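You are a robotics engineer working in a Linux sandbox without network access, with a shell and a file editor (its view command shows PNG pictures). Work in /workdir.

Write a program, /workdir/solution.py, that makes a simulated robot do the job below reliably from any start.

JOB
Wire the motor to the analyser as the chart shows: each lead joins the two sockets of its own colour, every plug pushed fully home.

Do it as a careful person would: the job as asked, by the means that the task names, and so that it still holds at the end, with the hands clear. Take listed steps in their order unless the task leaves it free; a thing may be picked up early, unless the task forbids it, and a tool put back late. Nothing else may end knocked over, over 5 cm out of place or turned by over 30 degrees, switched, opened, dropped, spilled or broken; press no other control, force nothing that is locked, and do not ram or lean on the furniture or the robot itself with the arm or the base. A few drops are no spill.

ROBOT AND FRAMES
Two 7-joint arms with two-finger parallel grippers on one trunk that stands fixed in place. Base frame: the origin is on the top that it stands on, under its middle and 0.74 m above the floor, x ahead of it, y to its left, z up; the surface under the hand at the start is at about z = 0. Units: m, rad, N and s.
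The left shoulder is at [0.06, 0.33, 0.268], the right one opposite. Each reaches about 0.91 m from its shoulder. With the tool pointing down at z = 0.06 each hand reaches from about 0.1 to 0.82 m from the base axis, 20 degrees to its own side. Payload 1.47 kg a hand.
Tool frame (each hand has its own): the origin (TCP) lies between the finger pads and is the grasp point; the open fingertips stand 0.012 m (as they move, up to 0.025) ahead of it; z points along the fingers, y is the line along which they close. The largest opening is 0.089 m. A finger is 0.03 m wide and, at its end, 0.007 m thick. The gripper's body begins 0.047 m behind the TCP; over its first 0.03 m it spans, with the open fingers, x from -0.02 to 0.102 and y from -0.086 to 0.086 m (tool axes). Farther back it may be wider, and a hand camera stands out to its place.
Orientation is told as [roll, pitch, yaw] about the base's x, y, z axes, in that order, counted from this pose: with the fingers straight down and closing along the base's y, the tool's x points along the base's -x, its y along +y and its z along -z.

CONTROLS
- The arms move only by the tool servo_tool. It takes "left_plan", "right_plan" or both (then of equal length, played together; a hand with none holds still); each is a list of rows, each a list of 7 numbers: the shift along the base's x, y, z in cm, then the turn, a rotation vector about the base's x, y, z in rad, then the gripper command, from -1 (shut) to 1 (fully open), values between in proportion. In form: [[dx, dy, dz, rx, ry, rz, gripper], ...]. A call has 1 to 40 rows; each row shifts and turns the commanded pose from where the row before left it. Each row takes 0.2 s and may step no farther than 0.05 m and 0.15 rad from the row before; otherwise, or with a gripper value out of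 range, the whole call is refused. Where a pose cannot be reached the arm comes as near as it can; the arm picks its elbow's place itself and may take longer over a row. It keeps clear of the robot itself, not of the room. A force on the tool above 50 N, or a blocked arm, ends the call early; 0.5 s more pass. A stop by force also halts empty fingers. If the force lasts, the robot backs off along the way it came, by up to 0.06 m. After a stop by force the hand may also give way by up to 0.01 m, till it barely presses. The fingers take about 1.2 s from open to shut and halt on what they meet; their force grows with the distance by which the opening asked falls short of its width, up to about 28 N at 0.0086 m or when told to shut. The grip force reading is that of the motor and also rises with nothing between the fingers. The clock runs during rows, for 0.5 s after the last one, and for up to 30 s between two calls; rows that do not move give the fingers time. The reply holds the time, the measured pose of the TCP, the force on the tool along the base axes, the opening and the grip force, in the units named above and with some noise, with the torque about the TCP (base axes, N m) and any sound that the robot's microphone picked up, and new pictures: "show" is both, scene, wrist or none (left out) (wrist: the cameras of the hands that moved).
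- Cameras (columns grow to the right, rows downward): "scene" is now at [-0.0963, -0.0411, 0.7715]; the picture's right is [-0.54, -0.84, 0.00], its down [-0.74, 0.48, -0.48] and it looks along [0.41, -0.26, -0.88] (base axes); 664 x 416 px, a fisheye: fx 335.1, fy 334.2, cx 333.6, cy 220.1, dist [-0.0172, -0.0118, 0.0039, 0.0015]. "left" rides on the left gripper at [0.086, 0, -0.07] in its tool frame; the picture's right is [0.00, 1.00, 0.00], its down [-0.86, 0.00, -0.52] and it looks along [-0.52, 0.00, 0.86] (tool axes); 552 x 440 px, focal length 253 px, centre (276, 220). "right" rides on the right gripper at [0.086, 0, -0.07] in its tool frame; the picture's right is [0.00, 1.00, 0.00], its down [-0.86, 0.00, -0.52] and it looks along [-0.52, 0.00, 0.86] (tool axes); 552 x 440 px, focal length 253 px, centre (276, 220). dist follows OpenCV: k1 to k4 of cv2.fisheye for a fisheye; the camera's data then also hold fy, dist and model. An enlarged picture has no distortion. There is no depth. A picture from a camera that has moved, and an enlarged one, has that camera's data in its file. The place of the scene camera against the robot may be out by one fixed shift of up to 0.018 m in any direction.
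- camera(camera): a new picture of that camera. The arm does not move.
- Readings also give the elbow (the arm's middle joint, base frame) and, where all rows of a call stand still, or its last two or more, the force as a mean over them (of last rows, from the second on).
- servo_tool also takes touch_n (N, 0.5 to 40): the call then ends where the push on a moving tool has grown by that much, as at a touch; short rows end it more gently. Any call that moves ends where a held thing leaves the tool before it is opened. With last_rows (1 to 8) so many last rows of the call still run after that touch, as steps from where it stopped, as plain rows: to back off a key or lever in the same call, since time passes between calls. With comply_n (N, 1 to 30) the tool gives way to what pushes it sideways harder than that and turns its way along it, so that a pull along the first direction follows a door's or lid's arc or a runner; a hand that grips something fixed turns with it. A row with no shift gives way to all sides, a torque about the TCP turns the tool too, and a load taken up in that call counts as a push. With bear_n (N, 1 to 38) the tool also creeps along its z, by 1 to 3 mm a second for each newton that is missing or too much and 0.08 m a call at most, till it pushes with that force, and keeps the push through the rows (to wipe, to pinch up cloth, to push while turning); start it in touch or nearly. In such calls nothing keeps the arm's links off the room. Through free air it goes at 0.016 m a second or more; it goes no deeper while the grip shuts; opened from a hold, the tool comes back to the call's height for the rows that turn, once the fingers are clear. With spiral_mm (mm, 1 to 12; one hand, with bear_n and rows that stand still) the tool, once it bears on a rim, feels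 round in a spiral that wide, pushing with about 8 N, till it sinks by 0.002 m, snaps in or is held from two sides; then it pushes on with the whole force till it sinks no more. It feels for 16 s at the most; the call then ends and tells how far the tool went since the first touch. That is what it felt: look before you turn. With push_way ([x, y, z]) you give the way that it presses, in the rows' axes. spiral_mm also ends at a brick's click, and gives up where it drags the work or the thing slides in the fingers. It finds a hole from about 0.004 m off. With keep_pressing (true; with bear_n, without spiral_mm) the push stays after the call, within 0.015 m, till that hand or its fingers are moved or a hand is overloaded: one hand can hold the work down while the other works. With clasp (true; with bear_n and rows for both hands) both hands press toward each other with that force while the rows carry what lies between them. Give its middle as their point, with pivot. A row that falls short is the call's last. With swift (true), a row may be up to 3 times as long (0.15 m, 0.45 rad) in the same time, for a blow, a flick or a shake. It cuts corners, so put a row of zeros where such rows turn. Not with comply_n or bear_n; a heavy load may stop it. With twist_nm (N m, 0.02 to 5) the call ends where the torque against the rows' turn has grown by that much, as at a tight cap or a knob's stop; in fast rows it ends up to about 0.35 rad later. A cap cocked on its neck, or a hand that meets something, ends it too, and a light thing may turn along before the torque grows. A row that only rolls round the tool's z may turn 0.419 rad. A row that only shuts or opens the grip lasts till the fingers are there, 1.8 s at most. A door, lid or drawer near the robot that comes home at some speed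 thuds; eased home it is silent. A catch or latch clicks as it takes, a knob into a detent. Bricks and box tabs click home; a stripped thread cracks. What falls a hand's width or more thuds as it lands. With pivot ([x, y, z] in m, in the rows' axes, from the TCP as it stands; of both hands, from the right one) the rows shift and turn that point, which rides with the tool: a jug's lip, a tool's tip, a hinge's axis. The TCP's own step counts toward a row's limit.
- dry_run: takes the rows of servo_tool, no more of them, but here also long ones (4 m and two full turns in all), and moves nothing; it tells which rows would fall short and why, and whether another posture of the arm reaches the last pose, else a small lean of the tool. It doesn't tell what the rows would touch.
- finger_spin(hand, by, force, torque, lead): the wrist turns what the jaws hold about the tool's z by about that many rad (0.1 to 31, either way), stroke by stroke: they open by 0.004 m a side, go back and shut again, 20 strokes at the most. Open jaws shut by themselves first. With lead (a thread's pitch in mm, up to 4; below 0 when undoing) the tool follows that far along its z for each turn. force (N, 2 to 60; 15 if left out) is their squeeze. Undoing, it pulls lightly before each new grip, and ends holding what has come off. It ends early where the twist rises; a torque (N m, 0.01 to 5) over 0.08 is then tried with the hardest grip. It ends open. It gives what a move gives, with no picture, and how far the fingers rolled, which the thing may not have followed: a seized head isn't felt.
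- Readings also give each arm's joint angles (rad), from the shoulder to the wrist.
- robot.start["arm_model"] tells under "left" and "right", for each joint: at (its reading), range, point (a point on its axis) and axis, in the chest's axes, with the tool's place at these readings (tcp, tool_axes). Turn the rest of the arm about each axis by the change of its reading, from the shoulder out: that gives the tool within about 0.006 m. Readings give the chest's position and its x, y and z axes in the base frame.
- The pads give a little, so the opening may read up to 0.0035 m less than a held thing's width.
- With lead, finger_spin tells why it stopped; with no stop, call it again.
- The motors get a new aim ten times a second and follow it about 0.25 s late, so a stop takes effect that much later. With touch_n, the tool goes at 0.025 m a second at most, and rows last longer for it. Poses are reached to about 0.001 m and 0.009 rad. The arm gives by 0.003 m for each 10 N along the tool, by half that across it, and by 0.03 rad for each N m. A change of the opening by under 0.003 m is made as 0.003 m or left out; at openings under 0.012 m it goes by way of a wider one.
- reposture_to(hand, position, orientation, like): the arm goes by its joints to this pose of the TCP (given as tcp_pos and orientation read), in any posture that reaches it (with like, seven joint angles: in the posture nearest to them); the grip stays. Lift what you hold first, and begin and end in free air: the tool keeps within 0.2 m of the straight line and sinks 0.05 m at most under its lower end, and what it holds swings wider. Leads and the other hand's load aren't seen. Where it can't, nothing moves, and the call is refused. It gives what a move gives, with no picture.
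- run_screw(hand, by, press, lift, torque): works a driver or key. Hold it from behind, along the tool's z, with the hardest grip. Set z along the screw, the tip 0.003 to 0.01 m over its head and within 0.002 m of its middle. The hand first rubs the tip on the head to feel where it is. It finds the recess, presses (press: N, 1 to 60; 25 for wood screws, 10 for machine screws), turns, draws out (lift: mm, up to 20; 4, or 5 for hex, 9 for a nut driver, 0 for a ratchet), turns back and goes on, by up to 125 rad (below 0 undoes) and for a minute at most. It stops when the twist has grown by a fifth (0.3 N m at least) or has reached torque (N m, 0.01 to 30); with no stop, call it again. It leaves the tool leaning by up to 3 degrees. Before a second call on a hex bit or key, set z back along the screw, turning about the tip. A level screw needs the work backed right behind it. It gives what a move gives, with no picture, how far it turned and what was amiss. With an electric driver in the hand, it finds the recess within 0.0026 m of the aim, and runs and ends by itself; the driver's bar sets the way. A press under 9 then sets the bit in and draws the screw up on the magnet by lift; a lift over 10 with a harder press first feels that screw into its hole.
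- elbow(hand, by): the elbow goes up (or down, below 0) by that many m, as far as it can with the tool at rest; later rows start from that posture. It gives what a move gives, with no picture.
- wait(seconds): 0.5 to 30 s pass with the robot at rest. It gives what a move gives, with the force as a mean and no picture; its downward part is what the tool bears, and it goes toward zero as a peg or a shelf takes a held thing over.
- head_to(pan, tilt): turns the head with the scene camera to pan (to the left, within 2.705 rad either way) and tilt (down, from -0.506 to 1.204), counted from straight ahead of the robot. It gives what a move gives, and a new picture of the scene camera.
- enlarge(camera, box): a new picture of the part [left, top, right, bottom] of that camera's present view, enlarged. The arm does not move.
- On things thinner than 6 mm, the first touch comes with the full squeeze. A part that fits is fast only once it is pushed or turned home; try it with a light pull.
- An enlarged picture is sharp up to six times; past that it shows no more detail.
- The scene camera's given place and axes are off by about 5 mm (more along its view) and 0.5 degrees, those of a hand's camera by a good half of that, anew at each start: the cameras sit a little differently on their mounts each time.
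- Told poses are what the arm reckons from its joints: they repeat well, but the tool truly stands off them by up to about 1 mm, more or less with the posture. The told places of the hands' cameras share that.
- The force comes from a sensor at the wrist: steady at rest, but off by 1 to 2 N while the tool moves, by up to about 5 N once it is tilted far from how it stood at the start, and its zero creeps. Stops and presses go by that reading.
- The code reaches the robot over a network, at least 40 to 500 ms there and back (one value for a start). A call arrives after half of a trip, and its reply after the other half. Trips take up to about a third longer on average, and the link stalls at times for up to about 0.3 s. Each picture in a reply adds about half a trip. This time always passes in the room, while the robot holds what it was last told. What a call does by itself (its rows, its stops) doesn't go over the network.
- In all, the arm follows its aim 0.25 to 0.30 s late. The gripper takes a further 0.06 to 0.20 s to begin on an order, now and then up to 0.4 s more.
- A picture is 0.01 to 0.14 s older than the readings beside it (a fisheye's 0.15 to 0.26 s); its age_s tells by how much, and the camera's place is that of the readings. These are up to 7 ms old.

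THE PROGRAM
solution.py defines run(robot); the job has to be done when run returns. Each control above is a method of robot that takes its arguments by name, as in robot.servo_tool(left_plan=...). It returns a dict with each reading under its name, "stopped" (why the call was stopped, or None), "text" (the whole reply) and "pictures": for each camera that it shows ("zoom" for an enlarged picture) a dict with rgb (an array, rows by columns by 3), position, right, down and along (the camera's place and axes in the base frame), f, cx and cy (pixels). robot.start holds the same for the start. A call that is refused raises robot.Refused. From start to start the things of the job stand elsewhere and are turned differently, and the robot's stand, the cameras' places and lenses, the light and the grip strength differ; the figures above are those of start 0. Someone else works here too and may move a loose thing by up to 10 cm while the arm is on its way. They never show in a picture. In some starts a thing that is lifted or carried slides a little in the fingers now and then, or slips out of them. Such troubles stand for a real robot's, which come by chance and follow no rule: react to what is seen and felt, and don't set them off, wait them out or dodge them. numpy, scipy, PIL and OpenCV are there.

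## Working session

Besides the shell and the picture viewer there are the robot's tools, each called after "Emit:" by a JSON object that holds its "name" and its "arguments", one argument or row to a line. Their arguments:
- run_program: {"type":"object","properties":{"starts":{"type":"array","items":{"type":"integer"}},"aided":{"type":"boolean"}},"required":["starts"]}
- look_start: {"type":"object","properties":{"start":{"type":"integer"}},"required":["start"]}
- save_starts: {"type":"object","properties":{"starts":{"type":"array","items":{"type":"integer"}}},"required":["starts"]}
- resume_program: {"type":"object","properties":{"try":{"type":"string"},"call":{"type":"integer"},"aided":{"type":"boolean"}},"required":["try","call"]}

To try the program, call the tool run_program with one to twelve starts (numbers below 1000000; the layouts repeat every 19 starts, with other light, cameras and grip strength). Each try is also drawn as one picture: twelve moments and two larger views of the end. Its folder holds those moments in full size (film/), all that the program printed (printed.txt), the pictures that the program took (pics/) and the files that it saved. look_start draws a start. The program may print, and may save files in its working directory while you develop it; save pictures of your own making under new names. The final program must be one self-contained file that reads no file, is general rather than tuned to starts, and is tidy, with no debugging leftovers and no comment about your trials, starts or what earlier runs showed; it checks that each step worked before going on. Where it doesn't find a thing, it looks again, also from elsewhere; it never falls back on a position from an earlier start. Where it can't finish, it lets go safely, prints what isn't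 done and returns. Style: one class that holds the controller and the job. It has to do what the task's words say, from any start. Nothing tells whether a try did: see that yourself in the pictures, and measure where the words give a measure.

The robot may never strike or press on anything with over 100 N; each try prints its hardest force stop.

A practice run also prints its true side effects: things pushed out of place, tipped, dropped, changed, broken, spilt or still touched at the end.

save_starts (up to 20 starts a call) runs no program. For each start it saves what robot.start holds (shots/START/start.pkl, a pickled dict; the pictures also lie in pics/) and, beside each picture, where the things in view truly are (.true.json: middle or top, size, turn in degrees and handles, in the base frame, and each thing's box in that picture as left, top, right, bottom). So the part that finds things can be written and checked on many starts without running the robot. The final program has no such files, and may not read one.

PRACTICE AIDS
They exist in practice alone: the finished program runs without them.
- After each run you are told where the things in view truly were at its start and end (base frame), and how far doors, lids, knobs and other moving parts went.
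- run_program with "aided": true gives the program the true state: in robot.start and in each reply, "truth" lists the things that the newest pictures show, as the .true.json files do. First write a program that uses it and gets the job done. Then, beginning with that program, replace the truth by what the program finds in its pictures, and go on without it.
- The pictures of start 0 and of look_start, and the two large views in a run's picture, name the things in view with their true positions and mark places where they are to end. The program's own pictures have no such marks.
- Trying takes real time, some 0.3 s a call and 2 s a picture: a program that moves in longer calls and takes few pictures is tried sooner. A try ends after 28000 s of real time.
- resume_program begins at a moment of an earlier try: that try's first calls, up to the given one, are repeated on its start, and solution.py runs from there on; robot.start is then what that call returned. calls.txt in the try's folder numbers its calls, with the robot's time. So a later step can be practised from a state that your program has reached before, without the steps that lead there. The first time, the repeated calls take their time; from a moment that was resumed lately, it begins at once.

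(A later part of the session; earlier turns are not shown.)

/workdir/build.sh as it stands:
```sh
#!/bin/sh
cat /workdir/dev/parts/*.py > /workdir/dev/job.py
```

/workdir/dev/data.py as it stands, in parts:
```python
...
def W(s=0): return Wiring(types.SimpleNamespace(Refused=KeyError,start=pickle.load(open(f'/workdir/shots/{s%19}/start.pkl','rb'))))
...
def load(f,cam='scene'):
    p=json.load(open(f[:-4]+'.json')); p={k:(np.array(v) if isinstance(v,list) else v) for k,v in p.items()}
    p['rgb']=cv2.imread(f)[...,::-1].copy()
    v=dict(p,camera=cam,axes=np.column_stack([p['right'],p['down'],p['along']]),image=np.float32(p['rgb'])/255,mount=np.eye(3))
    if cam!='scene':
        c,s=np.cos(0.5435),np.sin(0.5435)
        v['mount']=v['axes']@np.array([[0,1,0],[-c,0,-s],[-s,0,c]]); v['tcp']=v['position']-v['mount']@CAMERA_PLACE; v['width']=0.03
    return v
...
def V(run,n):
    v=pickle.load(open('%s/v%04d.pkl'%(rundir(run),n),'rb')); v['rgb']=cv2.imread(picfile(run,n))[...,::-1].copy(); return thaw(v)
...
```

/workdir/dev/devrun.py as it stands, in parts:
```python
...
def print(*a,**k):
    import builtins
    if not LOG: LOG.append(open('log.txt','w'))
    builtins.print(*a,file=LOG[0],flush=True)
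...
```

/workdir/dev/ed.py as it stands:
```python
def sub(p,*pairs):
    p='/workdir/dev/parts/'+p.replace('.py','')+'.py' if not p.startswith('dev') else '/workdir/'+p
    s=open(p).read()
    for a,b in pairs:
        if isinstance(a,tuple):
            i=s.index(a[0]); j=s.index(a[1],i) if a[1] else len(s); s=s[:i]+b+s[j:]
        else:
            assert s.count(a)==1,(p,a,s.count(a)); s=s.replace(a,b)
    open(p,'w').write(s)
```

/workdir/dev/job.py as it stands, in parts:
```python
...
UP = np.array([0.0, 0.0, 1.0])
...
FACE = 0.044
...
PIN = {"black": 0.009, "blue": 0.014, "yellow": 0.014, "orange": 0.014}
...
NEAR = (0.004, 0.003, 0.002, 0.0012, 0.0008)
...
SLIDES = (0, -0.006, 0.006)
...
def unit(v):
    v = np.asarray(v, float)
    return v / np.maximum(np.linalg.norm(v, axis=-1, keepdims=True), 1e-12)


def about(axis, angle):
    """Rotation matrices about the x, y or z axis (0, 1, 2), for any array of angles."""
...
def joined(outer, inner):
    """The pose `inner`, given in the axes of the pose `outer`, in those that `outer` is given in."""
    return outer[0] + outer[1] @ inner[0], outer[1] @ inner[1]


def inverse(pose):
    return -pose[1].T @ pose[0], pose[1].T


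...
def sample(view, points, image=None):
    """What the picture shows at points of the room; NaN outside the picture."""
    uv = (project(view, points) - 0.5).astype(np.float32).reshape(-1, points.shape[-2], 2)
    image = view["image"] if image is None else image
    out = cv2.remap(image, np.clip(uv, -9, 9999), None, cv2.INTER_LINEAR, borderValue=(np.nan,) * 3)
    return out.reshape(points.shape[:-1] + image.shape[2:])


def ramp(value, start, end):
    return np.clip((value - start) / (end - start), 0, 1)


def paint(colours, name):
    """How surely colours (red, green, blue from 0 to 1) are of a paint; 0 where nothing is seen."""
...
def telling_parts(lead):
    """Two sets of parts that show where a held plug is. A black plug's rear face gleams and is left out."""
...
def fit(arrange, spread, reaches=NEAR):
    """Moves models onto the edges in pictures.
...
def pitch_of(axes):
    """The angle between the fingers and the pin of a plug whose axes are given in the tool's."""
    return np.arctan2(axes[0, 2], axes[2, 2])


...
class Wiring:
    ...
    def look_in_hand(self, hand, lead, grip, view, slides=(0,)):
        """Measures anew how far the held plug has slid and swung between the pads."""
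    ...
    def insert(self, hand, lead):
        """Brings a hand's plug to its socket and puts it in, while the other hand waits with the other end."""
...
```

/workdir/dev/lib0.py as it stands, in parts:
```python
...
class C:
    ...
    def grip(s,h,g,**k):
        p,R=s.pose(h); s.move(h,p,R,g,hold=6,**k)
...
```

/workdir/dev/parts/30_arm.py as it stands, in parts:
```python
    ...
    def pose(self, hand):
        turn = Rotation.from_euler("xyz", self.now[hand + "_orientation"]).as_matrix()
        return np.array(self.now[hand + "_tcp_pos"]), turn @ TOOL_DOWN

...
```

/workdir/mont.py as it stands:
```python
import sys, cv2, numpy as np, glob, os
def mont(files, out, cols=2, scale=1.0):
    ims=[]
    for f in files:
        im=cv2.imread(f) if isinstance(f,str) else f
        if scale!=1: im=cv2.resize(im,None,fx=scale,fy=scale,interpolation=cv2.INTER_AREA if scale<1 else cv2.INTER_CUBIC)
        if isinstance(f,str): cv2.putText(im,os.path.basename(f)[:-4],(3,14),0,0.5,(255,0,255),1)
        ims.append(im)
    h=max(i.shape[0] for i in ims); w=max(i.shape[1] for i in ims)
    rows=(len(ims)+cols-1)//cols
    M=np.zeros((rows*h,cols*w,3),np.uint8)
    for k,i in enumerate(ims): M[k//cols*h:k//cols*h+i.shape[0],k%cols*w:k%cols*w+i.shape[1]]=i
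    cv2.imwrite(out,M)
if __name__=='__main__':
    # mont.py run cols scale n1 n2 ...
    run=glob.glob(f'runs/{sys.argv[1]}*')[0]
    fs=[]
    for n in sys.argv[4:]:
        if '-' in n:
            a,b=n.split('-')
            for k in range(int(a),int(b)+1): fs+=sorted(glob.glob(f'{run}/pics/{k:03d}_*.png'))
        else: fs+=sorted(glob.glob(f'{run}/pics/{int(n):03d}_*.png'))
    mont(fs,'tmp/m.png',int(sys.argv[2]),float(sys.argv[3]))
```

View /workdir/tmp/m.png

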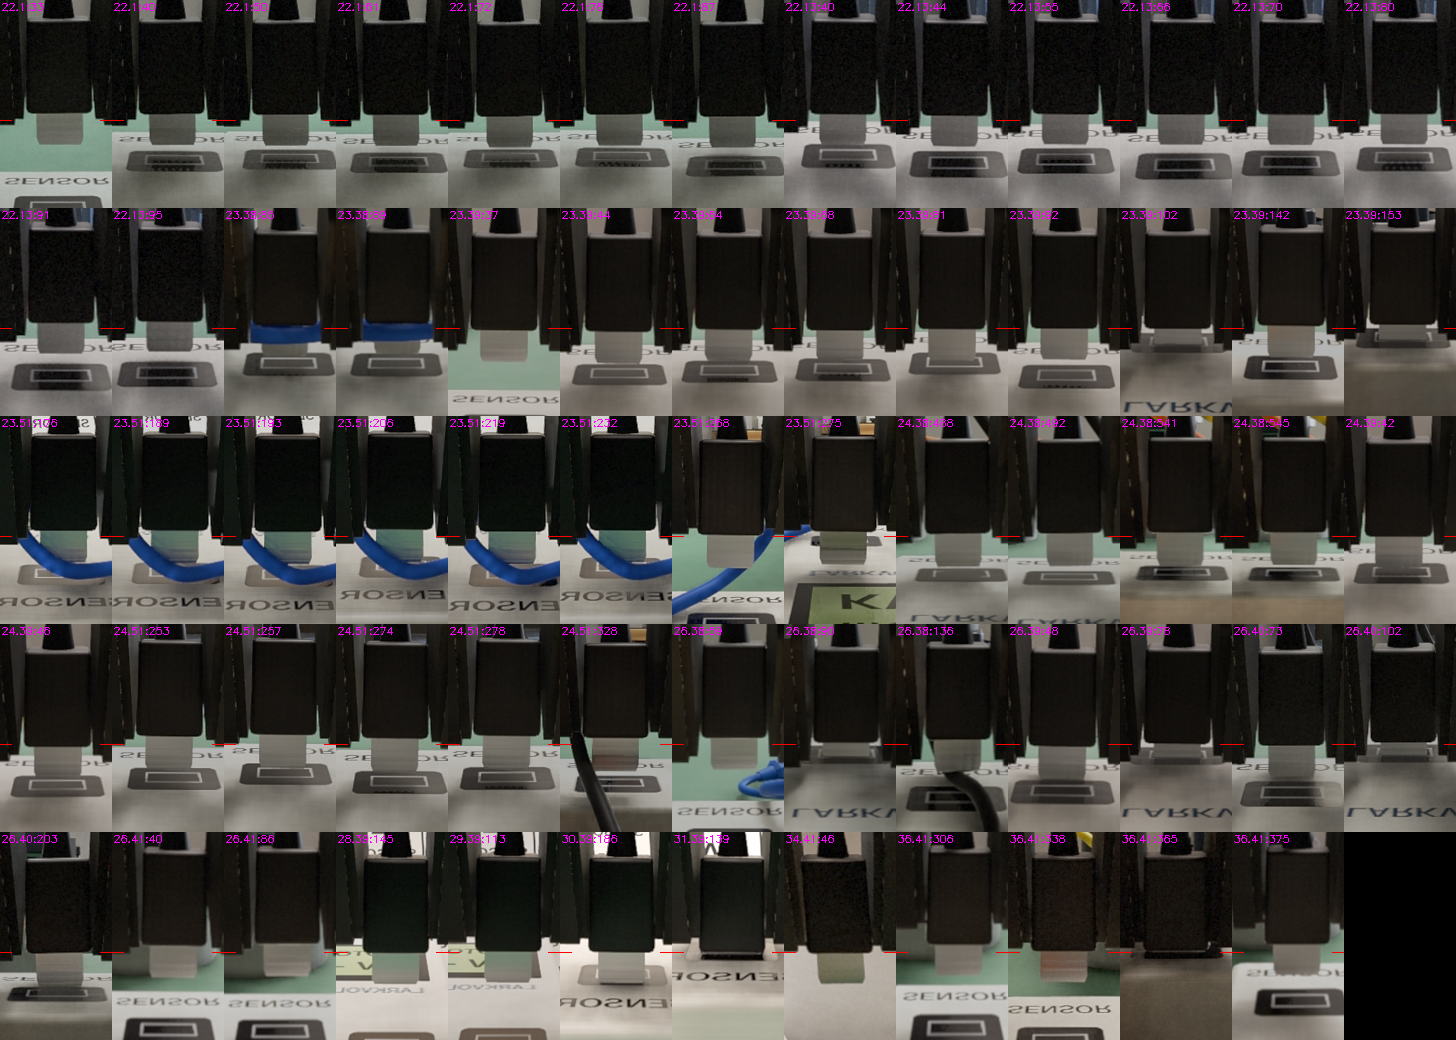

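```bash
cd /workdir; cat > tmp/e5.py <<'E'
import sys; sys.path.insert(0,'/workdir/dev')
from ed import sub
sub('05_things',(('# How far a plug may have slid','# Where the free plug'),''))
sub('16_plugs',('def rest_height','''def seen_slide(view, lead, plug):
    """How far ahead of a pose's shoulder a plug's body is seen to end, and how clearly."""
    along = np.arange(-0.018, 0.0151, 0.0005)
    spots = np.array([[(0.0055, y, z) for z in along] for y in (-0.004, 0.004)])
    colours = np.nan_to_num(sample(view, plug[0] + spots @ plug[1].T), nan=1.0)
    bright = colours.max(-1) + 0.02
    body = (paint(colours, lead) * ramp(bright / np.median(bright[:, :20]), 2.6, 1.6)).mean(0)
    ends = np.convolve(body, np.r_[-np.ones(8) / 8, np.ones(16) / 16], "valid")
    return along[16 + ends.argmax()] - 0.00025, ends.max()


def rest_height'''))
sub('60_handle',
 (('    def look_in_hand','    def look_at_socket'),'''    def look_in_hand(self, hand, lead, grip, view):
        """Measures anew how far the held plug has slid and swung between the pads. Tells whether it is seen."""
        tool, (p, R) = self.pose(hand), grip.held
        slide, clear = seen_slide(view, lead, joined(tool, grip.held))
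        pivot = p + (slide * (clear > 0.4) - 0.018) * R[:, 2]

        def held(x):
            axes = about(1, x[3]) @ R
            return pivot + R @ x[:3] + 0.018 * axes[:, 2], axes

        x, shares = fit(lambda x: [(view, parts, joined(tool, held(x))) for parts in telling_parts(lead)],
                        [0.0005, 0.0015, 0.001, 0.03], NEAR[1:])
        grip.held = held(x)
        return clear > 0.4 or sum(shares) > 0.3

'''),
 ('        if self.look_in_hand(hand, socket[0], grip, view, SLIDES if first else (0,)) < 0.3 * first - 0.5 * (not first):',
  '        if not self.look_in_hand(hand, socket[0], grip, view) and first:'))
E
python3 tmp/e5.py; ./build.sh
cat > tmp/t26.py <<'E'
import sys; sys.path.insert(0,'/workdir/dev')
from data import *
D=pickle.load(open('tmp/inhand.pkl','rb'))
w=W(0); res={}
for run,n,lead,c in D:
    try: v=V(run,n)
    except Exception: continue
    sh=c-(0.0125 if lead=='black' else 0.01)*UP; y=v['mount'][:,1]; x=unit(np.cross(y,-UP)); R=np.column_stack([x,np.cross(-UP,x),-UP])
    tool=v['tcp'],v['mount']; w.pose=lambda h:tool; o=[]
    for d in (-0.006,0,0.006):
        h=joined(inverse(tool),(sh+d*R[:,2],R)); g=SimpleNamespace(held=(h[0]*(1,0,1),about(1,pitch_of(h[1]))))
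        s,cl=seen_slide(v,lead,joined(tool,g.held)); ok=w.look_in_hand('left',lead,g,v)
        o.append(((s+d)*1000,cl,(joined(tool,g.held)[0]-sh)@R[:,2]*1000,ok))
    o=np.array(o); z=(sh[2]-FACE-PIN[lead])*1000
    res.setdefault(lead,[]).append(o[1,2])
    if np.abs(o[:,2]).max()>2.6 or np.ptp(o[:,2])>1 or o[:,1].min()<0.4: print(run,n,lead,'tip z%.0f'%z,'scan',o[:,0].round(1),'clear',o[:,1].round(1),'fit',o[:,2].round(1),o[:,3])
for k,r in res.items(): print(k,len(r),np.percentile(r,[5,50,95]).round(1))
E
python3 tmp/t26.py
```

```text
016_start13 67 blue tip z15 scan [-11.2  -1.2  -0.2] clear [0.  0.2 0.7] fit [-5.4 -0.4 -0.5] [1. 1. 1.]
016_start13 69 blue tip z4 scan [-1.2 -1.2 -0.2] clear [0.1 0.1 0.6] fit [-5.1 -0.  -0.1] [1. 1. 1.]
016_start13 76 blue tip z-8 scan [-0.2  0.3 -0.2] clear [0.2 0.2 0.1] fit [-6.2 -0.1  6.5] [0. 1. 0.]
016_start13 97 blue tip z16 scan [-0.2 -0.2 -0.2] clear [0.1 0.1 0.1] fit [-5.9 -0.2  6. ] [1. 1. 1.]
016_start13 99 blue tip z6 scan [-1.7 -5.2 -0.2] clear [0.  0.  0.1] fit [-5.8  0.2  6. ] [1. 1. 1.]
016_start13 139 orange tip z4 scan [-2.7 -2.2 -1.2] clear [0.2 0.7 0.8] fit [-4.8 -1.2 -1.2] [1. 1. 1.]
016_start13 178 orange tip z16 scan [-4.2 -4.2  0.3] clear [0.1 0.1 0.4] fit [-4.9  0.2  0.2] [1. 1. 1.]
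016_start13 180 orange tip z3 scan [-4.7 -4.7 -1.7] clear [0.1 0.  0.2] fit [-5.1 -0.3  6. ] [1. 1. 1.]
016_start13 205 yellow tip z17 scan [-0.2 -0.7 -0.2] clear [0.2 0.1 0.2] fit [-5.5 -0.4  5.8] [1. 1. 1.]
016_start13 207 yellow tip z5 scan [-0.7 -0.7 -0.7] clear [0.2 0.2 0.2] fit [-5.4 -0.5  5.8] [1. 1. 0.]
016_start13 235 yellow tip z3 scan [-3.7 -2.2 -1.2] clear [0.1 0.2 0.6] fit [-5.6 -1.  -1.1] [1. 1. 1.]
022_start0 52 blue tip z17 scan [-1.2 -0.7 -0.7] clear [0.1 0.1 0.2] fit [-5.5 -0.1  6.2] [1. 1. 1.]
022_start0 57 blue tip z3 scan [-1.7 -0.7 -0.7] clear [0.  0.1 0.3] fit [-5.4 -0.2  6.1] [1. 1. 1.]
022_start0 59 blue tip z3 scan [-1.7 -0.7 -0.7] clear [0.  0.1 0.3] fit [-5.4 -0.   6. ] [1. 1. 1.]
022_start0 61 blue tip z3 scan [-2.2 -1.7  0.3] clear [0.  0.  0.3] fit [-5.4  0.3  6.1] [1. 1. 1.]
022_start0 71 blue tip z-8 scan [-1.2 -1.2 10.3] clear [0.1 0.1 0.3] fit [-6.1 -0.1  6. ] [1. 1. 0.]
022_start1 130 blue tip z15 scan [-16.2  -1.7  -1.2] clear [0.  0.5 0.5] fit [-5.2 -1.  -1. ] [1. 1. 1.]
022_start1 135 blue tip z4 scan [-16.2  -1.7  -1.2] clear [0.  0.4 0.7] fit [-5.4 -0.7 -0.9] [1. 1. 1.]
022_start1 142 blue tip z-9 scan [-16.2  -2.2  -2.2] clear [0.  0.3 0.4] fit [-5.8 -0.7  5.9] [0. 0. 0.]
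022_start13 127 blue tip z16 scan [-8.7 -0.7 -0.7] clear [0.  0.7 0.8] fit [-5.6 -0.2 -0.2] [1. 1. 1.]
022_start13 132 blue tip z3 scan [-10.2  -1.2  -0.2] clear [0.  0.5 0.8] fit [-5.6 -0.3 -0.2] [1. 1. 1.]
022_start13 134 blue tip z3 scan [-12.7  -0.7  -0.2] clear [0.  0.6 0.7] fit [-5.4  0.1  0.2] [1. 1. 1.]
022_start13 136 blue tip z3 scan [-14.2  -0.7  -0.7] clear [0.  0.7 0.8] fit [-5.6 -0.5 -0.5] [1. 1. 1.]
022_start13 144 blue tip z-9 scan [-10.7  -0.7  -0.7] clear [0.  0.3 0.4] fit [-5.9  0.  -0. ] [0. 1. 1.]
022_start13 207 orange tip z18 scan [-16.2 -10.2  -0.2] clear [0.  0.  0.8] fit [-5.2 -0.  -0. ] [1. 1. 1.]
022_start13 212 orange tip z3 scan [-4.7 -4.7  0.3] clear [0.  0.  0.6] fit [-4.9  0.6  0.6] [1. 1. 1.]
022_start13 214 orange tip z3 scan [-16.2 -10.2   0.8] clear [0.  0.  0.3] fit [-5.   0.9  5.8] [1. 1. 1.]
022_start13 216 orange tip z4 scan [-16.2 -10.2   0.3] clear [0.  0.  0.6] fit [-5.1  0.6  0.6] [1. 1. 1.]
022_start13 227 orange tip z-9 scan [-16.2 -10.2   0.3] clear [0.  0.  0.7] fit [-5.7  0.5  0.5] [0. 1. 1.]
022_start13 277 yellow tip z3 scan [-0.7 -0.7 -0.7] clear [0.2 0.4 0.5] fit [-4.9 -0.5 -0.6] [1. 1. 1.]
022_start13 279 yellow tip z3 scan [-0.7 -0.7 -0.7] clear [0.4 0.4 0.4] fit [-5.4 -0.7 -0.7] [1. 1. 1.]
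022_start13 281 yellow tip z3 scan [-1.2 -1.2 -1.2] clear [0.4 0.4 0.5] fit [-5.  -1.  -1.1] [1. 1. 1.]
022_start13 291 yellow tip z-9 scan [-1.7 -1.7 -2.2] clear [0.  0.1 0.4] fit [-6.5 -1.   5.8] [0. 1. 0.]
022_start13 346 yellow tip z-9 scan [-2.2 -1.7 -1.7] clear [0.3 0.5 0.5] fit [-6.2 -0.9 -0.9] [0. 1. 1.]
023_start38 182 blue tip z18 scan [-16.2 -10.2   7.3] clear [0.  0.  0.3] fit [-5.9 -0.5  5.5] [0. 1. 1.]
023_start38 187 blue tip z4 scan [-16.2 -10.2   6.3] clear [0.  0.  0.4] fit [-5.6 -0.9  6.3] [0. 1. 1.]
023_start38 189 blue tip z5 scan [-16.2 -10.2   6.8] clear [0.  0.  0.3] fit [-5.6 -0.2  6. ] [0. 1. 0.]
023_start38 191 blue tip z4 scan [-16.2 -10.2   6.3] clear [0.  0.  0.3] fit [-5.7 -0.5  6.1] [0. 1. 0.]
023_start38 200 blue tip z4 scan [-16.2 -10.2   6.3] clear [0.  0.  0.3] fit [-5.7 -0.6  6.3] [0. 1. 1.]
023_start38 202 blue tip z4 scan [-16.2  -0.7   6.3] clear [0.  0.  0.3] fit [-5.6 -0.6  6.2] [0. 1. 0.]
023_start38 204 blue tip z5 scan [-16.2 -10.2   6.8] clear [0.  0.  0.2] fit [-5.6 -0.1  5.4] [0. 1. 0.]
023_start38 213 blue tip z4 scan [-16.2 -10.2   6.3] clear [0.  0.  0.3] fit [-5.6 -0.8  6.1] [0. 1. 0.]
023_start38 215 blue tip z5 scan [-16.2 -10.2   6.3] clear [0.  0.  0.1] fit [-5.8  0.   6. ] [0. 1. 0.]
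023_start38 224 blue tip z4 scan [-16.2 -10.2   6.8] clear [0.  0.  0.2] fit [-5.9 -0.2  6.1] [0. 1. 1.]
023_start38 226 blue tip z4 scan [-16.2 -10.2   6.3] clear [0.  0.  0.2] fit [-5.8 -0.5  6.1] [0. 1. 0.]
023_start38 228 blue tip z5 scan [-16.2 -10.2   6.3] clear [0.  0.  0.4] fit [-5.6 -0.5  6. ] [0. 1. 0.]
023_start38 237 blue tip z4 scan [-16.2 -10.2   6.3] clear [0.  0.  0.3] fit [-5.6 -0.8  5.9] [0. 1. 0.]
023_start38 239 blue tip z5 scan [-16.2 -10.2   7.8] clear [0.  0.  0.3] fit [-5.9 -0.2  5.8] [0. 1. 0.]
023_start38 241 blue tip z4 scan [-16.2 -10.2   7.3] clear [0.  0.  0.4] fit [-5.9 -0.2  5.9] [0. 1. 0.]
023_start38 254 blue tip z-8 scan [-16.2 -10.2   7.3] clear [0.  0.  0.3] fit [-6.  -0.3  6.6] [0. 0. 0.]
023_start38 294 blue tip z17 scan [-1.7 -1.2 -0.7] clear [0. 0. 0.] fit [-5.6 -0.6  6. ] [1. 1. 1.]
023_start38 299 blue tip z3 scan [-3.2 -2.2 -0.7] clear [0.  0.  0.1] fit [-5.6 -0.8  6. ] [1. 1. 0.]
023_start38 301 blue tip z3 scan [-16.2 -10.2  -0.7] clear [0. 0. 0.] fit [-5.7 -0.2  6. ] [1. 1. 0.]
023_start38 303 blue tip z3 scan [-16.2  -4.2  -0.7] clear [0. 0. 0.] fit [-5.4 -0.8  6. ] [1. 1. 0.]
023_start38 317 blue tip z-9 scan [-16.2  -7.2   5.3] clear [0.  0.  0.1] fit [-5.9 -0.4  5.8] [0. 0. 0.]
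023_start38 369 orange tip z3 scan [-2.7 -1.2 -1.2] clear [0.3 0.9 0.9] fit [-4.9 -1.  -1. ] [1. 1. 1.]
023_start38 371 orange tip z3 scan [-2.2 -1.7 -0.7] clear [0.1 0.3 0.7] fit [-5.3 -0.8 -0.9] [1. 1. 1.]
023_start38 382 orange tip z3 scan [-0.7 -1.2 -1.2] clear [0.1 0.3 0.7] fit [-5.4 -0.7 -0.8] [1. 1. 1.]
023_start38 384 orange tip z3 scan [-1.2 -0.7 -0.7] clear [0.2 0.4 0.7] fit [-5.3 -0.4 -0.5] [1. 1. 1.]
023_start38 393 orange tip z4 scan [-1.7 -0.2 -0.2] clear [0.1 0.3 0.7] fit [-5.6 -0.2 -0.2] [0. 1. 1.]
023_start38 395 orange tip z3 scan [-2.7 -1.7 -1.2] clear [0.1 0.4 0.7] fit [-5.2 -1.2 -1.2] [1. 1. 1.]
023_start38 397 orange tip z3 scan [-1.2 -1.2 -0.7] clear [0.1 0.1 0.6] fit [-5.5 -0.2 -0.2] [1. 1. 1.]
023_start38 408 orange tip z-9 scan [-9.2 -2.2 -1.2] clear [0.  0.2 0.6] fit [-5.9 -0.6 -0.6] [0. 1. 1.]
023_start38 481 orange tip z17 scan [-4.2 -2.2 -0.7] clear [0.2 0.2 0.8] fit [-5.4 -0.5 -0.5] [1. 1. 1.]
023_start38 486 orange tip z3 scan [-5.2 -4.7 -0.7] clear [0.2 0.3 1. ] fit [-5.  -0.3 -0.4] [1. 1. 1.]
023_start38 500 orange tip z-9 scan [-4.2 -3.2 -0.7] clear [0.3 0.4 0.9] fit [-5.6 -0.6 -0.6] [0. 1. 1.]
023_start38 539 yellow tip z16 scan [-7.2 -7.2 -4.2] clear [0. 0. 0.] fit [-6.  -0.2  5.8] [0. 1. 0.]
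023_start39 188 blue tip z17 scan [-2.7 -1.7  0.3] clear [0.  0.1 0.5] fit [-5.3  0.5  0.5] [1. 1. 1.]
023_start39 193 blue tip z3 scan [-6.2 -3.2  0.3] clear [0.  0.1 0.6] fit [-5.6  0.4  0.4] [1. 1. 1.]
023_start39 195 blue tip z3 scan [-3.7 -3.7  0.3] clear [0.  0.  0.6] fit [-5.5  0.6  0.6] [1. 1. 1.]
023_start39 202 blue tip z-9 scan [-5.7 -4.2  0.3] clear [0.1 0.2 0.9] fit [-5.5  0.1  0.1] [1. 1. 1.]
023_start39 236 blue tip z17 scan [-16.2   0.3   1.3] clear [0. 0. 0.] fit [-5.6  1.   5.9] [1. 1. 1.]
023_start39 241 blue tip z3 scan [-16.2 -10.2   0.8] clear [0. 0. 0.] fit [-5.3  0.9  5.4] [1. 1. 1.]
023_start39 254 blue tip z-9 scan [-6.2 -6.2 -0.2] clear [0.  0.  0.1] fit [-6.1 -0.   6. ] [0. 0. 0.]
023_start39 291 yellow tip z17 scan [-1.2 -1.2 -1.2] clear [0.1 0.1 0.2] fit [-5.7 -0.4  5.9] [0. 1. 0.]
023_start39 296 yellow tip z3 scan [-0.2 -0.7  0.3] clear [0.  0.  0.1] fit [-5.5  0.   5.8] [0. 1. 1.]
023_start39 298 yellow tip z4 scan [-0.2 -0.7 -0.7] clear [0. 0. 0.] fit [-5.7  0.1  6.6] [0. 1. 0.]
023_start39 300 yellow tip z3 scan [-6.7 -8.7 -4.2] clear [0. 0. 0.] fit [-5.7  0.4  6.4] [0. 1. 0.]
023_start39 310 yellow tip z-9 scan [-16.2 -10.2  -1.2] clear [0. 0. 0.] fit [-6.2 -0.4  6. ] [0. 0. 0.]
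023_start39 394 orange tip z-9 scan [-3.7 -2.2 -0.2] clear [0.2 0.4 0.6] fit [-6.  -0.3 -0. ] [0. 1. 1.]
023_start39 429 orange tip z16 scan [-4.7 -0.2 -0.2] clear [0.5 0.7 1. ] fit [-3.9  0.1  0.1] [1. 1. 1.]
023_start39 438 orange tip z3 scan [-3.2 -2.2  1.3] clear [0.5 0.5 1. ] fit [-2.2  1.1  1.2] [1. 1. 1.]
023_start39 448 orange tip z-9 scan [-8.7 -3.2  0.3] clear [0.1 0.3 0.9] fit [-6.1  0.5  0.5] [0. 1. 1.]
023_start51 37 blue tip z17 scan [-16.2  -3.2  -0.7] clear [0.  0.1 0.5] fit [-5.1 -0.5 -0.6] [1. 1. 1.]
023_start51 42 blue tip z3 scan [-16.2  -8.2  -0.7] clear [0.  0.  0.5] fit [-5.4 -0.6 -0.7] [1. 1. 1.]
023_start51 44 blue tip z3 scan [-16.2  -5.7  -0.7] clear [0.  0.  0.4] fit [-5.2 -0.7 -0.7] [1. 1. 1.]
023_start51 52 blue tip z-9 scan [-16.2 -10.2   5.3] clear [0.  0.  0.3] fit [-5.8 -0.3  5.7] [0. 0. 0.]
023_start51 119 blue tip z16 scan [-16.2  -3.2  -2.2] clear [0.  0.  0.1] fit [-5.9 -1.1  6.1] [1. 1. 1.]
023_start51 124 blue tip z2 scan [-16.2 -10.2  -1.7] clear [0.  0.  0.1] fit [-5.8 -0.6  6. ] [1. 1. 1.]
023_start51 126 blue tip z3 scan [-16.2  -5.2  -1.7] clear [0.  0.  0.1] fit [-5.9 -0.7  5.9] [1. 1. 1.]
023_start51 135 blue tip z-9 scan [-16.2 -10.2   5.8] clear [0.  0.  0.5] fit [-5.9 -0.3  6.2] [0. 0. 1.]
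023_start51 336 yellow tip z14 scan [-1.2  0.3  0.8] clear [0.2 0.2 0.4] fit [-5.   0.5  0.6] [1. 1. 1.]
023_start51 341 yellow tip z2 scan [-0.2 -0.2  0.3] clear [0.2 0.2 0.4] fit [-4.8  0.2  6.3] [0. 1. 0.]
023_start51 343 yellow tip z3 scan [-3.7 -0.7  0.8] clear [0.2 0.2 0.4] fit [-5.   0.8  5.9] [1. 1. 1.]
023_start51 345 yellow tip z3 scan [0.8 0.8 1.3] clear [0.1 0.2 0.4] fit [-5.6  1.1  1.3] [0. 1. 1.]
023_start51 355 yellow tip z-9 scan [-4.2 -0.7  6.8] clear [0.1 0.2 0.3] fit [-5.2  0.1  6.3] [0. 0. 0.]
023_start51 414 yellow tip z16 scan [-1.7 -1.7 -0.7] clear [0.4 0.4 0.8] fit [-5.2 -0.7 -0.7] [1. 1. 1.]
023_start51 423 yellow tip z3 scan [-3.2 -1.7 -1.2] clear [0.3 0.4 0.6] fit [-5.5 -1.2 -1.2] [1. 1. 1.]
023_start51 431 yellow tip z-9 scan [-1.2 -1.2 -1.2] clear [0.3 0.3 0.4] fit [-5.9 -0.5  5.2] [0. 0. 0.]
024_start38 130 orange tip z14 scan [-9.7 -0.7 -0.7] clear [0.2 0.8 1. ] fit [-5.9 -0.5 -0.5] [1. 1. 1.]
024_start38 135 orange tip z3 scan [-6.2  0.3  0.3] clear [0.3 0.8 1. ] fit [-5.9  0.4  0.4] [1. 1. 1.]
024_start38 137 orange tip z3 scan [-10.7  -0.7  -0.7] clear [0.2 0.8 1. ] fit [-5.8 -0.4 -0.4] [1. 1. 1.]
024_start38 139 orange tip z2 scan [-9.2 -0.7 -0.7] clear [0.2 0.9 1. ] fit [-6.  -0.4 -0.4] [1. 1. 1.]
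024_start38 187 orange tip z15 scan [-3.7 -1.7 -0.2] clear [0.1 0.3 0.9] fit [-5.  -0.  -0.1] [1. 1. 1.]
024_start38 192 orange tip z3 scan [-9.2 -0.7 -0.7] clear [0.1 0.5 1. ] fit [-5.5 -0.3 -0.3] [1. 1. 1.]
024_start38 194 orange tip z3 scan [-6.2 -0.7 -0.7] clear [0.2 0.6 1. ] fit [-5.3 -0.5 -0.5] [1. 1. 1.]
024_start38 196 orange tip z3 scan [-5.2 -0.2 -0.2] clear [0.4 0.5 1. ] fit [-5.1  0.   0. ] [1. 1. 1.]
024_start38 339 yellow tip z14 scan [-5.7 -1.2 -0.2] clear [0.1 0.4 0.8] fit [-5.4 -0.2 -0.1] [1. 1. 1.]
024_start38 344 yellow tip z3 scan [-4.2 -3.7  0.3] clear [0.2 0.3 0.8] fit [-5.3  0.6  0.6] [1. 1. 1.]
024_start38 346 yellow tip z3 scan [-4.7 -3.7  0.3] clear [0.2 0.3 0.8] fit [-5.5  0.6  0.6] [1. 1. 1.]
024_start38 612 blue tip z17 scan [-1.2 -0.7 -0.2] clear [0.1 0.1 0.2] fit [-5.4 -0.   6. ] [1. 1. 1.]
024_start38 617 blue tip z2 scan [-2.2 -1.7 -0.7] clear [0.  0.  0.1] fit [-5.5 -0.6  5.9] [1. 1. 0.]
024_start38 619 blue tip z3 scan [-2.2 -1.2 -1.2] clear [0.  0.1 0.1] fit [-5.6 -0.4  6.2] [1. 1. 0.]
024_start38 621 blue tip z3 scan [-0.2 -0.2 -0.2] clear [0.1 0.1 0.1] fit [-5.6  0.4  6.5] [1. 1. 0.]
024_start39 79 yellow tip z17 scan [-1.2 -1.2 -0.7] clear [0.4 0.4 0.5] fit [-5.4 -0.2 -0.1] [1. 1. 1.]
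024_start39 84 yellow tip z3 scan [-1.7 -1.7  0.3] clear [0.3 0.3 0.7] fit [-5.3  0.2  0.3] [1. 1. 1.]
024_start39 86 yellow tip z3 scan [-3.2 -3.2 -0.7] clear [0.1 0.1 0.5] fit [-5.3 -0.  -0.1] [1. 1. 1.]
024_start39 88 yellow tip z3 scan [-0.2 -0.2  0.3] clear [0.2 0.2 0.5] fit [-5.3  0.4  0.4] [1. 1. 1.]
024_start39 134 yellow tip z18 scan [-4.2 -1.7  0.8] clear [0.2 0.2 0.8] fit [-5.6  0.3  0.4] [1. 1. 1.]
024_start39 139 yellow tip z3 scan [-7.2 -1.7  0.3] clear [0.1 0.3 0.7] fit [-5.7  0.3  0.4] [1. 1. 1.]
024_start39 141 yellow tip z3 scan [-9.7 -1.2  0.8] clear [0.1 0.3 0.7] fit [-5.7  0.4  0.5] [1. 1. 1.]
024_start39 143 yellow tip z3 scan [-2.7 -1.2  0.8] clear [0.1 0.3 0.7] fit [-5.7  0.6  0.7] [1. 1. 1.]
024_start39 197 orange tip z2 scan [-5.2 -0.7 -0.2] clear [0.4 0.8 1. ] fit [-5.  -0.4 -0.3] [1. 1. 1.]
024_start39 220 yellow tip z-13 scan [-16.2 -10.2  -4.2] clear [0. 0. 0.] fit [-5.9  0.7  6.3] [0. 0. 0.]
024_start39 397 blue tip z2 scan [-16.2  -2.2  -0.2] clear [0.  0.  0.3] fit [-5.5  0.3  6.1] [1. 1. 1.]
024_start39 408 blue tip z3 scan [-16.2  -4.7  -0.2] clear [0.  0.  0.3] fit [-5.3  0.4  6.3] [1. 1. 1.]
024_start39 410 blue tip z3 scan [-16.2  -3.7   0.3] clear [0.  0.  0.3] fit [-5.3  0.4  5.8] [1. 1. 1.]
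024_start39 419 blue tip z3 scan [-16.2 -10.2  -0.2] clear [0.  0.  0.2] fit [-5.2  0.4  5.1] [1. 1. 1.]
024_start39 421 blue tip z3 scan [-16.2  -3.2  -0.2] clear [0.  0.  0.3] fit [-5.2 -0.   5.1] [1. 1. 1.]
024_start39 423 blue tip z3 scan [-16.2 -10.2  -0.7] clear [0.  0.  0.2] fit [-5.3 -0.   5.6] [1. 1. 1.]
024_start39 580 blue tip z2 scan [-2.7 -1.2 -0.7] clear [0. 0. 0.] fit [-5.   0.8  5.9] [1. 1. 1.]
024_start39 582 blue tip z3 scan [-5.2 -2.7 -1.2] clear [0. 0. 0.] fit [-5.2  0.4  5.9] [1. 1. 1.]
024_start39 584 blue tip z3 scan [-16.2  -3.7  -0.2] clear [0. 0. 0.] fit [-4.9  0.7  6. ] [1. 1. 1.]
024_start39 599 blue tip z2 scan [-16.2  -2.2  -0.7] clear [0. 0. 0.] fit [-5.2  0.9  6. ] [1. 1. 1.]
024_start39 614 blue tip z5 scan [-2.2 -2.2 -0.7] clear [0. 0. 0.] fit [-5.   0.8  5.7] [1. 1. 1.]
024_start39 616 blue tip z3 scan [-1.7 -1.7 -0.2] clear [0. 0. 0.] fit [-5.1  0.8  6. ] [1. 1. 1.]
024_start39 618 blue tip z3 scan [-2.2 -1.2 -0.2] clear [0. 0. 0.] fit [-5.   0.9  6. ] [1. 1. 1.]
024_start39 627 blue tip z2 scan [-4.2 -2.2 -1.2] clear [0. 0. 0.] fit [-5.3  0.5  5.9] [1. 1. 1.]
024_start39 629 blue tip z3 scan [-1.2 -1.7 -0.7] clear [0. 0. 0.] fit [-5.1  0.5  6. ] [1. 1. 1.]
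024_start39 631 blue tip z3 scan [-0.7 -0.7 -0.2] clear [0. 0. 0.] fit [-5.4  0.9  5.5] [1. 1. 1.]
024_start51 38 blue tip z16 scan [-16.2  -4.2  -0.7] clear [0.  0.1 0.5] fit [-5.3 -0.  -0.3] [1. 1. 1.]
024_start51 43 blue tip z3 scan [-16.2  -7.7  -0.7] clear [0.  0.  0.4] fit [-5.4 -0.3 -0.3] [1. 1. 1.]
024_start51 45 blue tip z3 scan [-16.2  -6.2  -0.2] clear [0.  0.  0.4] fit [-5.4 -0.1 -0.1] [1. 1. 1.]
024_start51 47 blue tip z3 scan [-16.2  -4.7  -1.2] clear [0.  0.  0.4] fit [-5.3 -0.8  6.1] [1. 1. 1.]
024_start51 112 blue tip z7 scan [-5.7 -2.7 -2.2] clear [0.  0.  0.2] fit [-6.  -0.2  5.8] [1. 1. 1.]
024_start51 116 blue tip z3 scan [-7.2 -2.7 -1.7] clear [0.  0.  0.2] fit [-5.7 -0.4  6. ] [1. 1. 1.]
024_start51 125 blue tip z3 scan [-2.2 -1.7 -1.2] clear [0.1 0.1 0.2] fit [-5.6  0.   5. ] [1. 1. 1.]
024_start51 139 blue tip z3 scan [-2.2 -2.2 -1.2] clear [0.  0.  0.1] fit [-5.7 -0.2  6. ] [1. 1. 1.]
024_start51 141 blue tip z3 scan [-5.2 -2.2 -1.2] clear [0.  0.  0.2] fit [-5.4 -0.2  6. ] [1. 1. 1.]
024_start51 150 blue tip z3 scan [-5.7 -2.7 -1.2] clear [0.  0.  0.3] fit [-5.3 -0.3  5.7] [1. 1. 1.]
024_start51 152 blue tip z3 scan [-16.2  -2.2  -1.2] clear [0.  0.  0.2] fit [-5.3 -0.3  5.7] [1. 1. 1.]
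024_start51 154 blue tip z2 scan [-16.2  -3.2  -2.2] clear [0.  0.  0.2] fit [-5.5 -0.9  6. ] [1. 1. 0.]
024_start51 728 orange tip z14 scan [-5.7 -0.7  4.3] clear [0.3 0.6 0.7] fit [-4.7  0.5  3.2] [1. 1. 1.]
024_start51 733 orange tip z3 scan [-5.7  0.8  0.8] clear [0.5 0.8 1. ] fit [-4.9  1.   1. ] [1. 1. 1.]
024_start51 737 orange tip z3 scan [-11.2  -0.7   0.8] clear [0.  0.6 1. ] fit [-5.1  0.4  0.6] [1. 1. 1.]
024_start51 785 orange tip z15 scan [-1.7 -1.7 -0.2] clear [0.3 0.3 0.9] fit [-5.2 -0.2 -0.2] [1. 1. 1.]
024_start51 790 orange tip z3 scan [-0.7 -0.7  0.3] clear [0.2 0.3 1. ] fit [-5.3  0.7  0.7] [1. 1. 1.]
024_start51 792 orange tip z3 scan [-1.2 -1.2 -0.2] clear [0.3 0.3 1. ] fit [-5.3  0.2  0.2] [1. 1. 1.]
024_start51 794 orange tip z2 scan [-6.7 -6.2  0.3] clear [0.  0.1 1. ] fit [-5.4  0.2  0.3] [1. 1. 1.]
024_start51 804 orange tip z5 scan [-3.2 -3.2  0.8] clear [0.1 0.1 1. ] fit [-5.4  0.9  0.9] [1. 1. 1.]
024_start51 806 orange tip z3 scan [-5.2 -5.2  0.3] clear [0.1 0.1 1. ] fit [-5.2  0.4  0.4] [1. 1. 1.]
024_start51 808 orange tip z3 scan [-0.7 -0.7  0.3] clear [0.4 0.4 0.9] fit [-5.3  0.5  0.5] [1. 1. 1.]
024_start51 858 yellow tip z14 scan [0.3 0.3 0.8] clear [0.3 0.3 0.3] fit [-5.5  0.7  5.8] [1. 1. 1.]
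024_start51 863 yellow tip z3 scan [0.8 0.8 0.8] clear [0.1 0.1 0.2] fit [-5.6  0.9  6. ] [1. 1. 1.]
024_start51 865 yellow tip z3 scan [1.3 1.3 1.3] clear [0.2 0.2 0.2] fit [-5.4  1.1  4.7] [1. 1. 1.]
024_start51 867 yellow tip z3 scan [-4.2  0.3  0.8] clear [0.  0.1 0.2] fit [-5.6  1.   5.4] [1. 1. 1.]
024_start51 889 blue tip z-7 scan [-16.2 -10.2  -4.2] clear [0. 0. 0.] fit [-5.9  0.1  6. ] [0. 0. 0.]
024_start51 914 yellow tip z14 scan [-1.2 -0.7  0.8] clear [0.1 0.2 0.4] fit [-5.6  0.8  5.4] [0. 1. 1.]
024_start51 919 yellow tip z3 scan [-5.7 -1.2  1.3] clear [0.  0.  0.2] fit [-5.6  1.1  5.4] [0. 1. 1.]
024_start51 971 blue tip z-14 scan [-16.2 -10.2  -4.2] clear [0. 0. 0.] fit [-6.5 -0.5  5.3] [0. 0. 0.]
026_start38 202 orange tip z15 scan [-7.7  0.3  0.3] clear [0.2 0.6 1. ] fit [-5.1  0.2  0.2] [1. 1. 1.]
026_start38 213 orange tip z0 scan [-12.2  -0.2  -0.2] clear [0.  0.7 1. ] fit [-5.1 -0.2 -0.2] [1. 1. 1.]
026_start38 234 orange tip z-10 scan [-13.2  -0.2   4.8] clear [0.  0.8 0.6] fit [-5.3 -0.4  4.8] [0. 1. 1.]
026_start38 269 orange tip z17 scan [-5.2 -4.7 -1.2] clear [0.2 0.3 0.9] fit [-5.2 -0.9 -1. ] [1. 1. 1.]
026_start38 281 orange tip z0 scan [-1.2 -1.2 -0.7] clear [0.3 0.3 0.6] fit [-6.  -0.4 -0.5] [0. 1. 1.]
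026_start38 301 orange tip z-9 scan [-6.2 -6.2 -0.2] clear [0.  0.  0.4] fit [-5.7  0.1  0.1] [0. 0. 1.]
026_start39 164 yellow tip z18 scan [-0.7 -0.7  0.8] clear [0.3 0.3 0.4] fit [-5.4  0.6  6. ] [1. 1. 1.]
026_start39 173 yellow tip z0 scan [-0.2 -0.2  0.8] clear [0.2 0.2 0.4] fit [-5.5  0.7  6.4] [0. 1. 1.]
026_start39 191 yellow tip z-10 scan [-3.7 -4.2  5.8] clear [0.  0.  0.3] fit [-6.2  0.4  6. ] [0. 1. 0.]
026_start39 235 yellow tip z0 scan [-4.7 -4.2  0.8] clear [0.1 0.1 0.6] fit [-5.6  0.7  0.8] [1. 1. 1.]
026_start39 256 yellow tip z-10 scan [0.8 0.8 6.3] clear [0.2 0.3 0.3] fit [-6.   0.4  6.1] [0. 1. 0.]
026_start39 305 orange tip z0 scan [-0.2 -0.2  0.3] clear [0.4 0.4 1. ] fit [-5.4  0.2  0.2] [1. 1. 1.]
026_start39 325 orange tip z-10 scan [-1.2 -1.2 -0.2] clear [0.3 0.3 1. ] fit [-5.6 -0.2 -0.2] [0. 1. 1.]
026_start40 273 orange tip z15 scan [-7.7 -1.7  0.3] clear [0.1 0.4 1. ] fit [-5.7  0.6  0.6] [1. 1. 1.]
026_start40 284 orange tip z0 scan [-4.2 -1.2 -0.2] clear [0.1 0.5 0.9] fit [-5.6 -0.1 -0. ] [1. 1. 1.]
026_start40 305 orange tip z-10 scan [-9.2 -1.7 -0.2] clear [0.1 0.3 0.7] fit [-5.5  0.   0. ] [0. 1. 1.]
026_start40 370 orange tip z-9 scan [0.3 0.3 0.3] clear [0.6 0.1 0.8] fit [0.5 0.5 0.5] [1. 1. 1.]
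026_start40 405 yellow tip z15 scan [-6.2 -3.2 -0.2] clear [0.2 0.2 0.7] fit [-5.3  0.2  0.2] [1. 1. 1.]
026_start40 414 yellow tip z0 scan [-6.7  0.3  0.3] clear [0.1 0.5 0.6] fit [-5.   0.2  0.2] [1. 1. 1.]
026_start40 437 yellow tip z-10 scan [-10.7  -0.7   5.3] clear [0.  0.5 0.7] fit [-5.5 -0.5  5.6] [0. 1. 1.]
026_start40 485 yellow tip z0 scan [-0.7 -0.2 -0.2] clear [0.3 0.7 0.8] fit [-5.2  0.1  0.1] [1. 1. 1.]
026_start41 153 blue tip z1 scan [-2.7 -1.7 -1.7] clear [0.3 0.7 0.8] fit [-5.5 -0.9 -0.9] [1. 1. 1.]
026_start41 271 orange tip z1 scan [-2.2 -2.2 -0.2] clear [0.2 0.2 1. ] fit [-5.2 -0.  -0.1] [1. 1. 1.]
026_start41 294 orange tip z-10 scan [-0.7 -0.7  4.8] clear [0.4 0.4 0.6] fit [-5.4 -0.6  4.9] [0. 1. 1.]
036_start41 111 yellow tip z16 scan [-3.2 -2.2 -0.2] clear [0.  0.1 0.2] fit [-5.8 -0.1  6.5] [1. 1. 1.]
036_start41 121 yellow tip z1 scan [-1.2 -1.2 -0.2] clear [0.  0.  0.1] fit [-5.7 -0.1  5.9] [0. 1. 0.]
036_start41 142 yellow tip z-9 scan [-16.2 -10.2  -0.7] clear [0. 0. 0.] fit [-5.6  0.3  6.2] [0. 0. 0.]
036_start41 149 yellow tip z-13 scan [-16.2 -10.2   0.8] clear [0. 0. 0.] fit [-6.2 -0.1  6.1] [0. 0. 0.]
036_start41 157 yellow tip z14 scan [-2.7 -1.7 -1.7] clear [0.1 0.8 0.8] fit [-5.5 -1.6 -1.6] [1. 1. 1.]
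036_start41 168 yellow tip z0 scan [-7.7 -1.7 -1.7] clear [0.1 0.7 0.7] fit [-5.8 -1.6 -1.6] [1. 1. 1.]
036_start41 187 yellow tip z-10 scan [-2.2  0.8  0.8] clear [0.1 0.3 0.5] fit [-5.8 -0.2  0.9] [0. 0. 1.]
036_start41 194 yellow tip z-13 scan [-1.2 -1.7 -1.7] clear [0.1 0.3 0.4] fit [-6.   0.  -1.5] [0. 0. 1.]
blue 91 [-0.9 -0.2  0.8]
orange 71 [-1.  -0.   0.9]
yellow 74 [-1.2 -0.1  1.1]
black 128 [-1.9 -0.8  0.8]
```

```bash
cd /workdir; cat > tmp/e6.py <<'E'
import sys; sys.path.insert(0,'/workdir/dev')
from ed import sub
sub('16_plugs',('''    body = (paint(colours, lead) * ramp(bright / np.median(bright[:, :20]), 2.6, 1.6)).mean(0)
    ends = np.convolve(body, ''','''    if lead == "black":
        body = paint(colours, lead) * ramp(bright / np.median(bright[:, :20]), 2.6, 1.6)
    else:
        body = paint(colours / (bright + 0.1)[..., None], lead)
    ends = np.convolve(body.mean(0), '''))
E
python3 tmp/e6.py; ./build.sh
sed -i "s/    if np.abs(o\[:,2\]).max()>2.6 or np.ptp(o\[:,2\])>1 or o\[:,1\].min()<0.4: print/    if z>-2 and (np.abs(o[:,2]).max()>2.6 or np.ptp(o[:,2])>1 or o[:,1].min()<0.4) or abs(o[1,2])>2.6: print/" tmp/t26.py; python3 tmp/t26.py > tmp/o.txt; wc -l tmp/o.txt; awk 'NR%2==0' tmp/o.txt | tail -24
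```

```text
61 tmp/o.txt
023_start38 191 blue tip z4 scan [5.3 6.3 6.3] clear [0.6 0.6 0.6] fit [5.1 6.3 6.3] [1. 1. 1.]
023_start38 202 blue tip z4 scan [ 5.3  5.8 17.3] clear [0.6 0.6 0.7] fit [ 4.6  5.7 17.5] [1. 1. 1.]
023_start38 213 blue tip z4 scan [5.3 6.3 6.3] clear [0.6 0.6 0.6] fit [5.2 6.2 6.2] [1. 1. 1.]
023_start38 224 blue tip z4 scan [ 5.3  5.8 17.3] clear [0.5 0.5 0.6] fit [ 5.1  5.7 17.2] [1. 1. 1.]
023_start38 228 blue tip z5 scan [ 5.3  5.8 17.3] clear [0.6 0.7 0.7] fit [ 4.8  5.8 17.4] [1. 1. 1.]
023_start38 239 blue tip z5 scan [-1.2  7.8  7.8] clear [0.4 0.7 0.7] fit [-0.3  7.6  7.6] [1. 1. 1.]
023_start38 254 blue tip z-8 scan [5.3 7.3 7.3] clear [0.5 0.9 0.9] fit [6.  6.9 7. ] [1. 1. 1.]
023_start38 408 orange tip z-9 scan [5.3 6.3 6.3] clear [0.6 0.7 0.7] fit [5.9 6.1 6.1] [1. 1. 1.]
023_start39 254 blue tip z-9 scan [5.3 6.8 6.8] clear [0.5 0.7 0.7] fit [4.9 7.  7. ] [1. 1. 1.]
023_start39 296 yellow tip z3 scan [ 0.3  0.3 17.3] clear [0.5 0.5 0.6] fit [ 0.   0.  17.5] [1. 1. 1.]
023_start39 394 orange tip z-9 scan [-0.2  6.3  6.3] clear [0.4 0.5 0.5] fit [-6.   5.8  5.8] [0. 1. 1.]
023_start51 124 blue tip z2 scan [-1.7 -1.7 16.8] clear [1. 1. 1.] fit [-0.9 -0.9 17.2] [1. 1. 1.]
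023_start51 341 yellow tip z2 scan [ 0.3  0.3 17.3] clear [0.4 0.4 0.4] fit [-4.8  0.2  6.3] [0. 1. 0.]
023_start51 431 yellow tip z-9 scan [4.8 4.8 4.8] clear [0.4 0.4 0.4] fit [5. 5. 5.] [1. 1. 1.]
024_start51 858 yellow tip z14 scan [0.8 0.8 0.8] clear [0.3 0.3 0.3] fit [-5.5  0.7  5.8] [1. 1. 1.]
024_start51 865 yellow tip z3 scan [-16.2   1.3   1.3] clear [0.3 0.2 0.2] fit [-5.4  1.1  4.7] [1. 1. 1.]
024_start51 914 yellow tip z14 scan [0.8 0.8 0.8] clear [0.4 0.4 0.4] fit [-5.6  0.8  5.4] [0. 1. 1.]
026_start38 234 orange tip z-10 scan [4.8 4.8 4.8] clear [0.7 0.7 0.7] fit [4.8 4.8 4.8] [1. 1. 1.]
026_start39 256 yellow tip z-10 scan [5.3 6.3 6.3] clear [0.4 0.5 0.5] fit [5.7 6.2 6.2] [1. 1. 1.]
026_start40 437 yellow tip z-10 scan [5.3 5.3 5.3] clear [0.8 0.8 0.8] fit [5.6 5.6 5.6] [1. 1. 1.]
026_start41 294 orange tip z-10 scan [5.3 5.3 5.3] clear [0.7 0.7 0.7] fit [5. 5. 5.] [1. 1. 1.]
036_start41 121 yellow tip z1 scan [-0.2 -0.2 -0.2] clear [0.2 0.2 0.2] fit [-5.7 -0.1  5.9] [0. 1. 0.]
blue 91 [-1.   0.1  7.1]
yellow 74 [-1.3  0.2  5.7]
```

```bash
cd /workdir; cat > tmp/e6.py <<'E'
import sys; sys.path.insert(0,'/workdir/dev')
from ed import sub
sub('60_handle',
 (('    def look_in_hand','        def held(x)'),'''    def look_in_hand(self, hand, lead, grip, view, first=False):
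        """Measures anew how far the held plug has slid and swung between the pads. Tells whether it is seen.

        After the first look, the ring of its socket shows behind a round plug, so only its edges are followed.
        """
        tool, (p, R) = self.pose(hand), grip.held
        slide, clear = seen_slide(view, lead, joined(tool, grip.held)) if first or lead == "black" else (0, 0)
        pivot = p + (slide * (clear > 0.2) - 0.018) * R[:, 2]

'''),
 ('[0.0005, 0.0015, 0.001, 0.03], NEAR[1:])','[0.0005, 0.0015, 0.001 if clear > 0.2 else 0.003, 0.03], NEAR[clear > 0.2:])'.replace('NEAR[clear > 0.2:]','NEAR')),
 ('return clear > 0.4 or sum(shares) > 0.3','return clear + sum(shares) > 0.4'),
 ('self.look_in_hand(hand, socket[0], grip, view) and first','self.look_in_hand(hand, socket[0], grip, view, first) and first'))
E
python3 tmp/e6.py; ./build.sh
sed -i "s/ok=w.look_in_hand('left',lead,g,v)/ok=w.look_in_hand('left',lead,g,v,sh[2]-FACE-PIN[lead]>0.012)/; s/    if z>-2 and/    if (z>12 or lead=='black') and/" tmp/t26.py; python3 tmp/t26.py > tmp/o.txt; wc -l tmp/o.txt; tail -14 tmp/o.txt
```

```text
10 tmp/o.txt
023_start38 182 blue tip z18 scan [-1.7  7.3  7.3] clear [0.5 0.6 0.6] fit [-0.6  7.6  7.6] [1. 1. 1.]
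023_start38 539 yellow tip z16 scan [-16.2  -7.2  -4.2] clear [0.1 0.  0. ] fit [-0.3 -0.2  4.3] [1. 0. 0.]
023_start39 291 yellow tip z17 scan [-0.2 -0.2 -0.2] clear [0.3 0.3 0.3] fit [-0.4 -0.4 -0.4] [1. 1. 1.]
024_start51 858 yellow tip z14 scan [0.8 0.8 0.8] clear [0.3 0.3 0.3] fit [0.8 0.8 0.8] [1. 1. 1.]
024_start51 914 yellow tip z14 scan [0.8 0.8 0.8] clear [0.4 0.4 0.4] fit [0.8 0.8 0.8] [1. 1. 1.]
036_start41 111 yellow tip z16 scan [-0.2 -0.2 -0.2] clear [0.3 0.3 0.3] fit [-0.2 -0.2 -0.2] [1. 1. 1.]
blue 91 [-1.  -0.2  1.2]
orange 71 [-1. -0.  1.]
yellow 74 [-1.2  0.   1.3]
black 128 [-1.9 -0.8  0.8]
```

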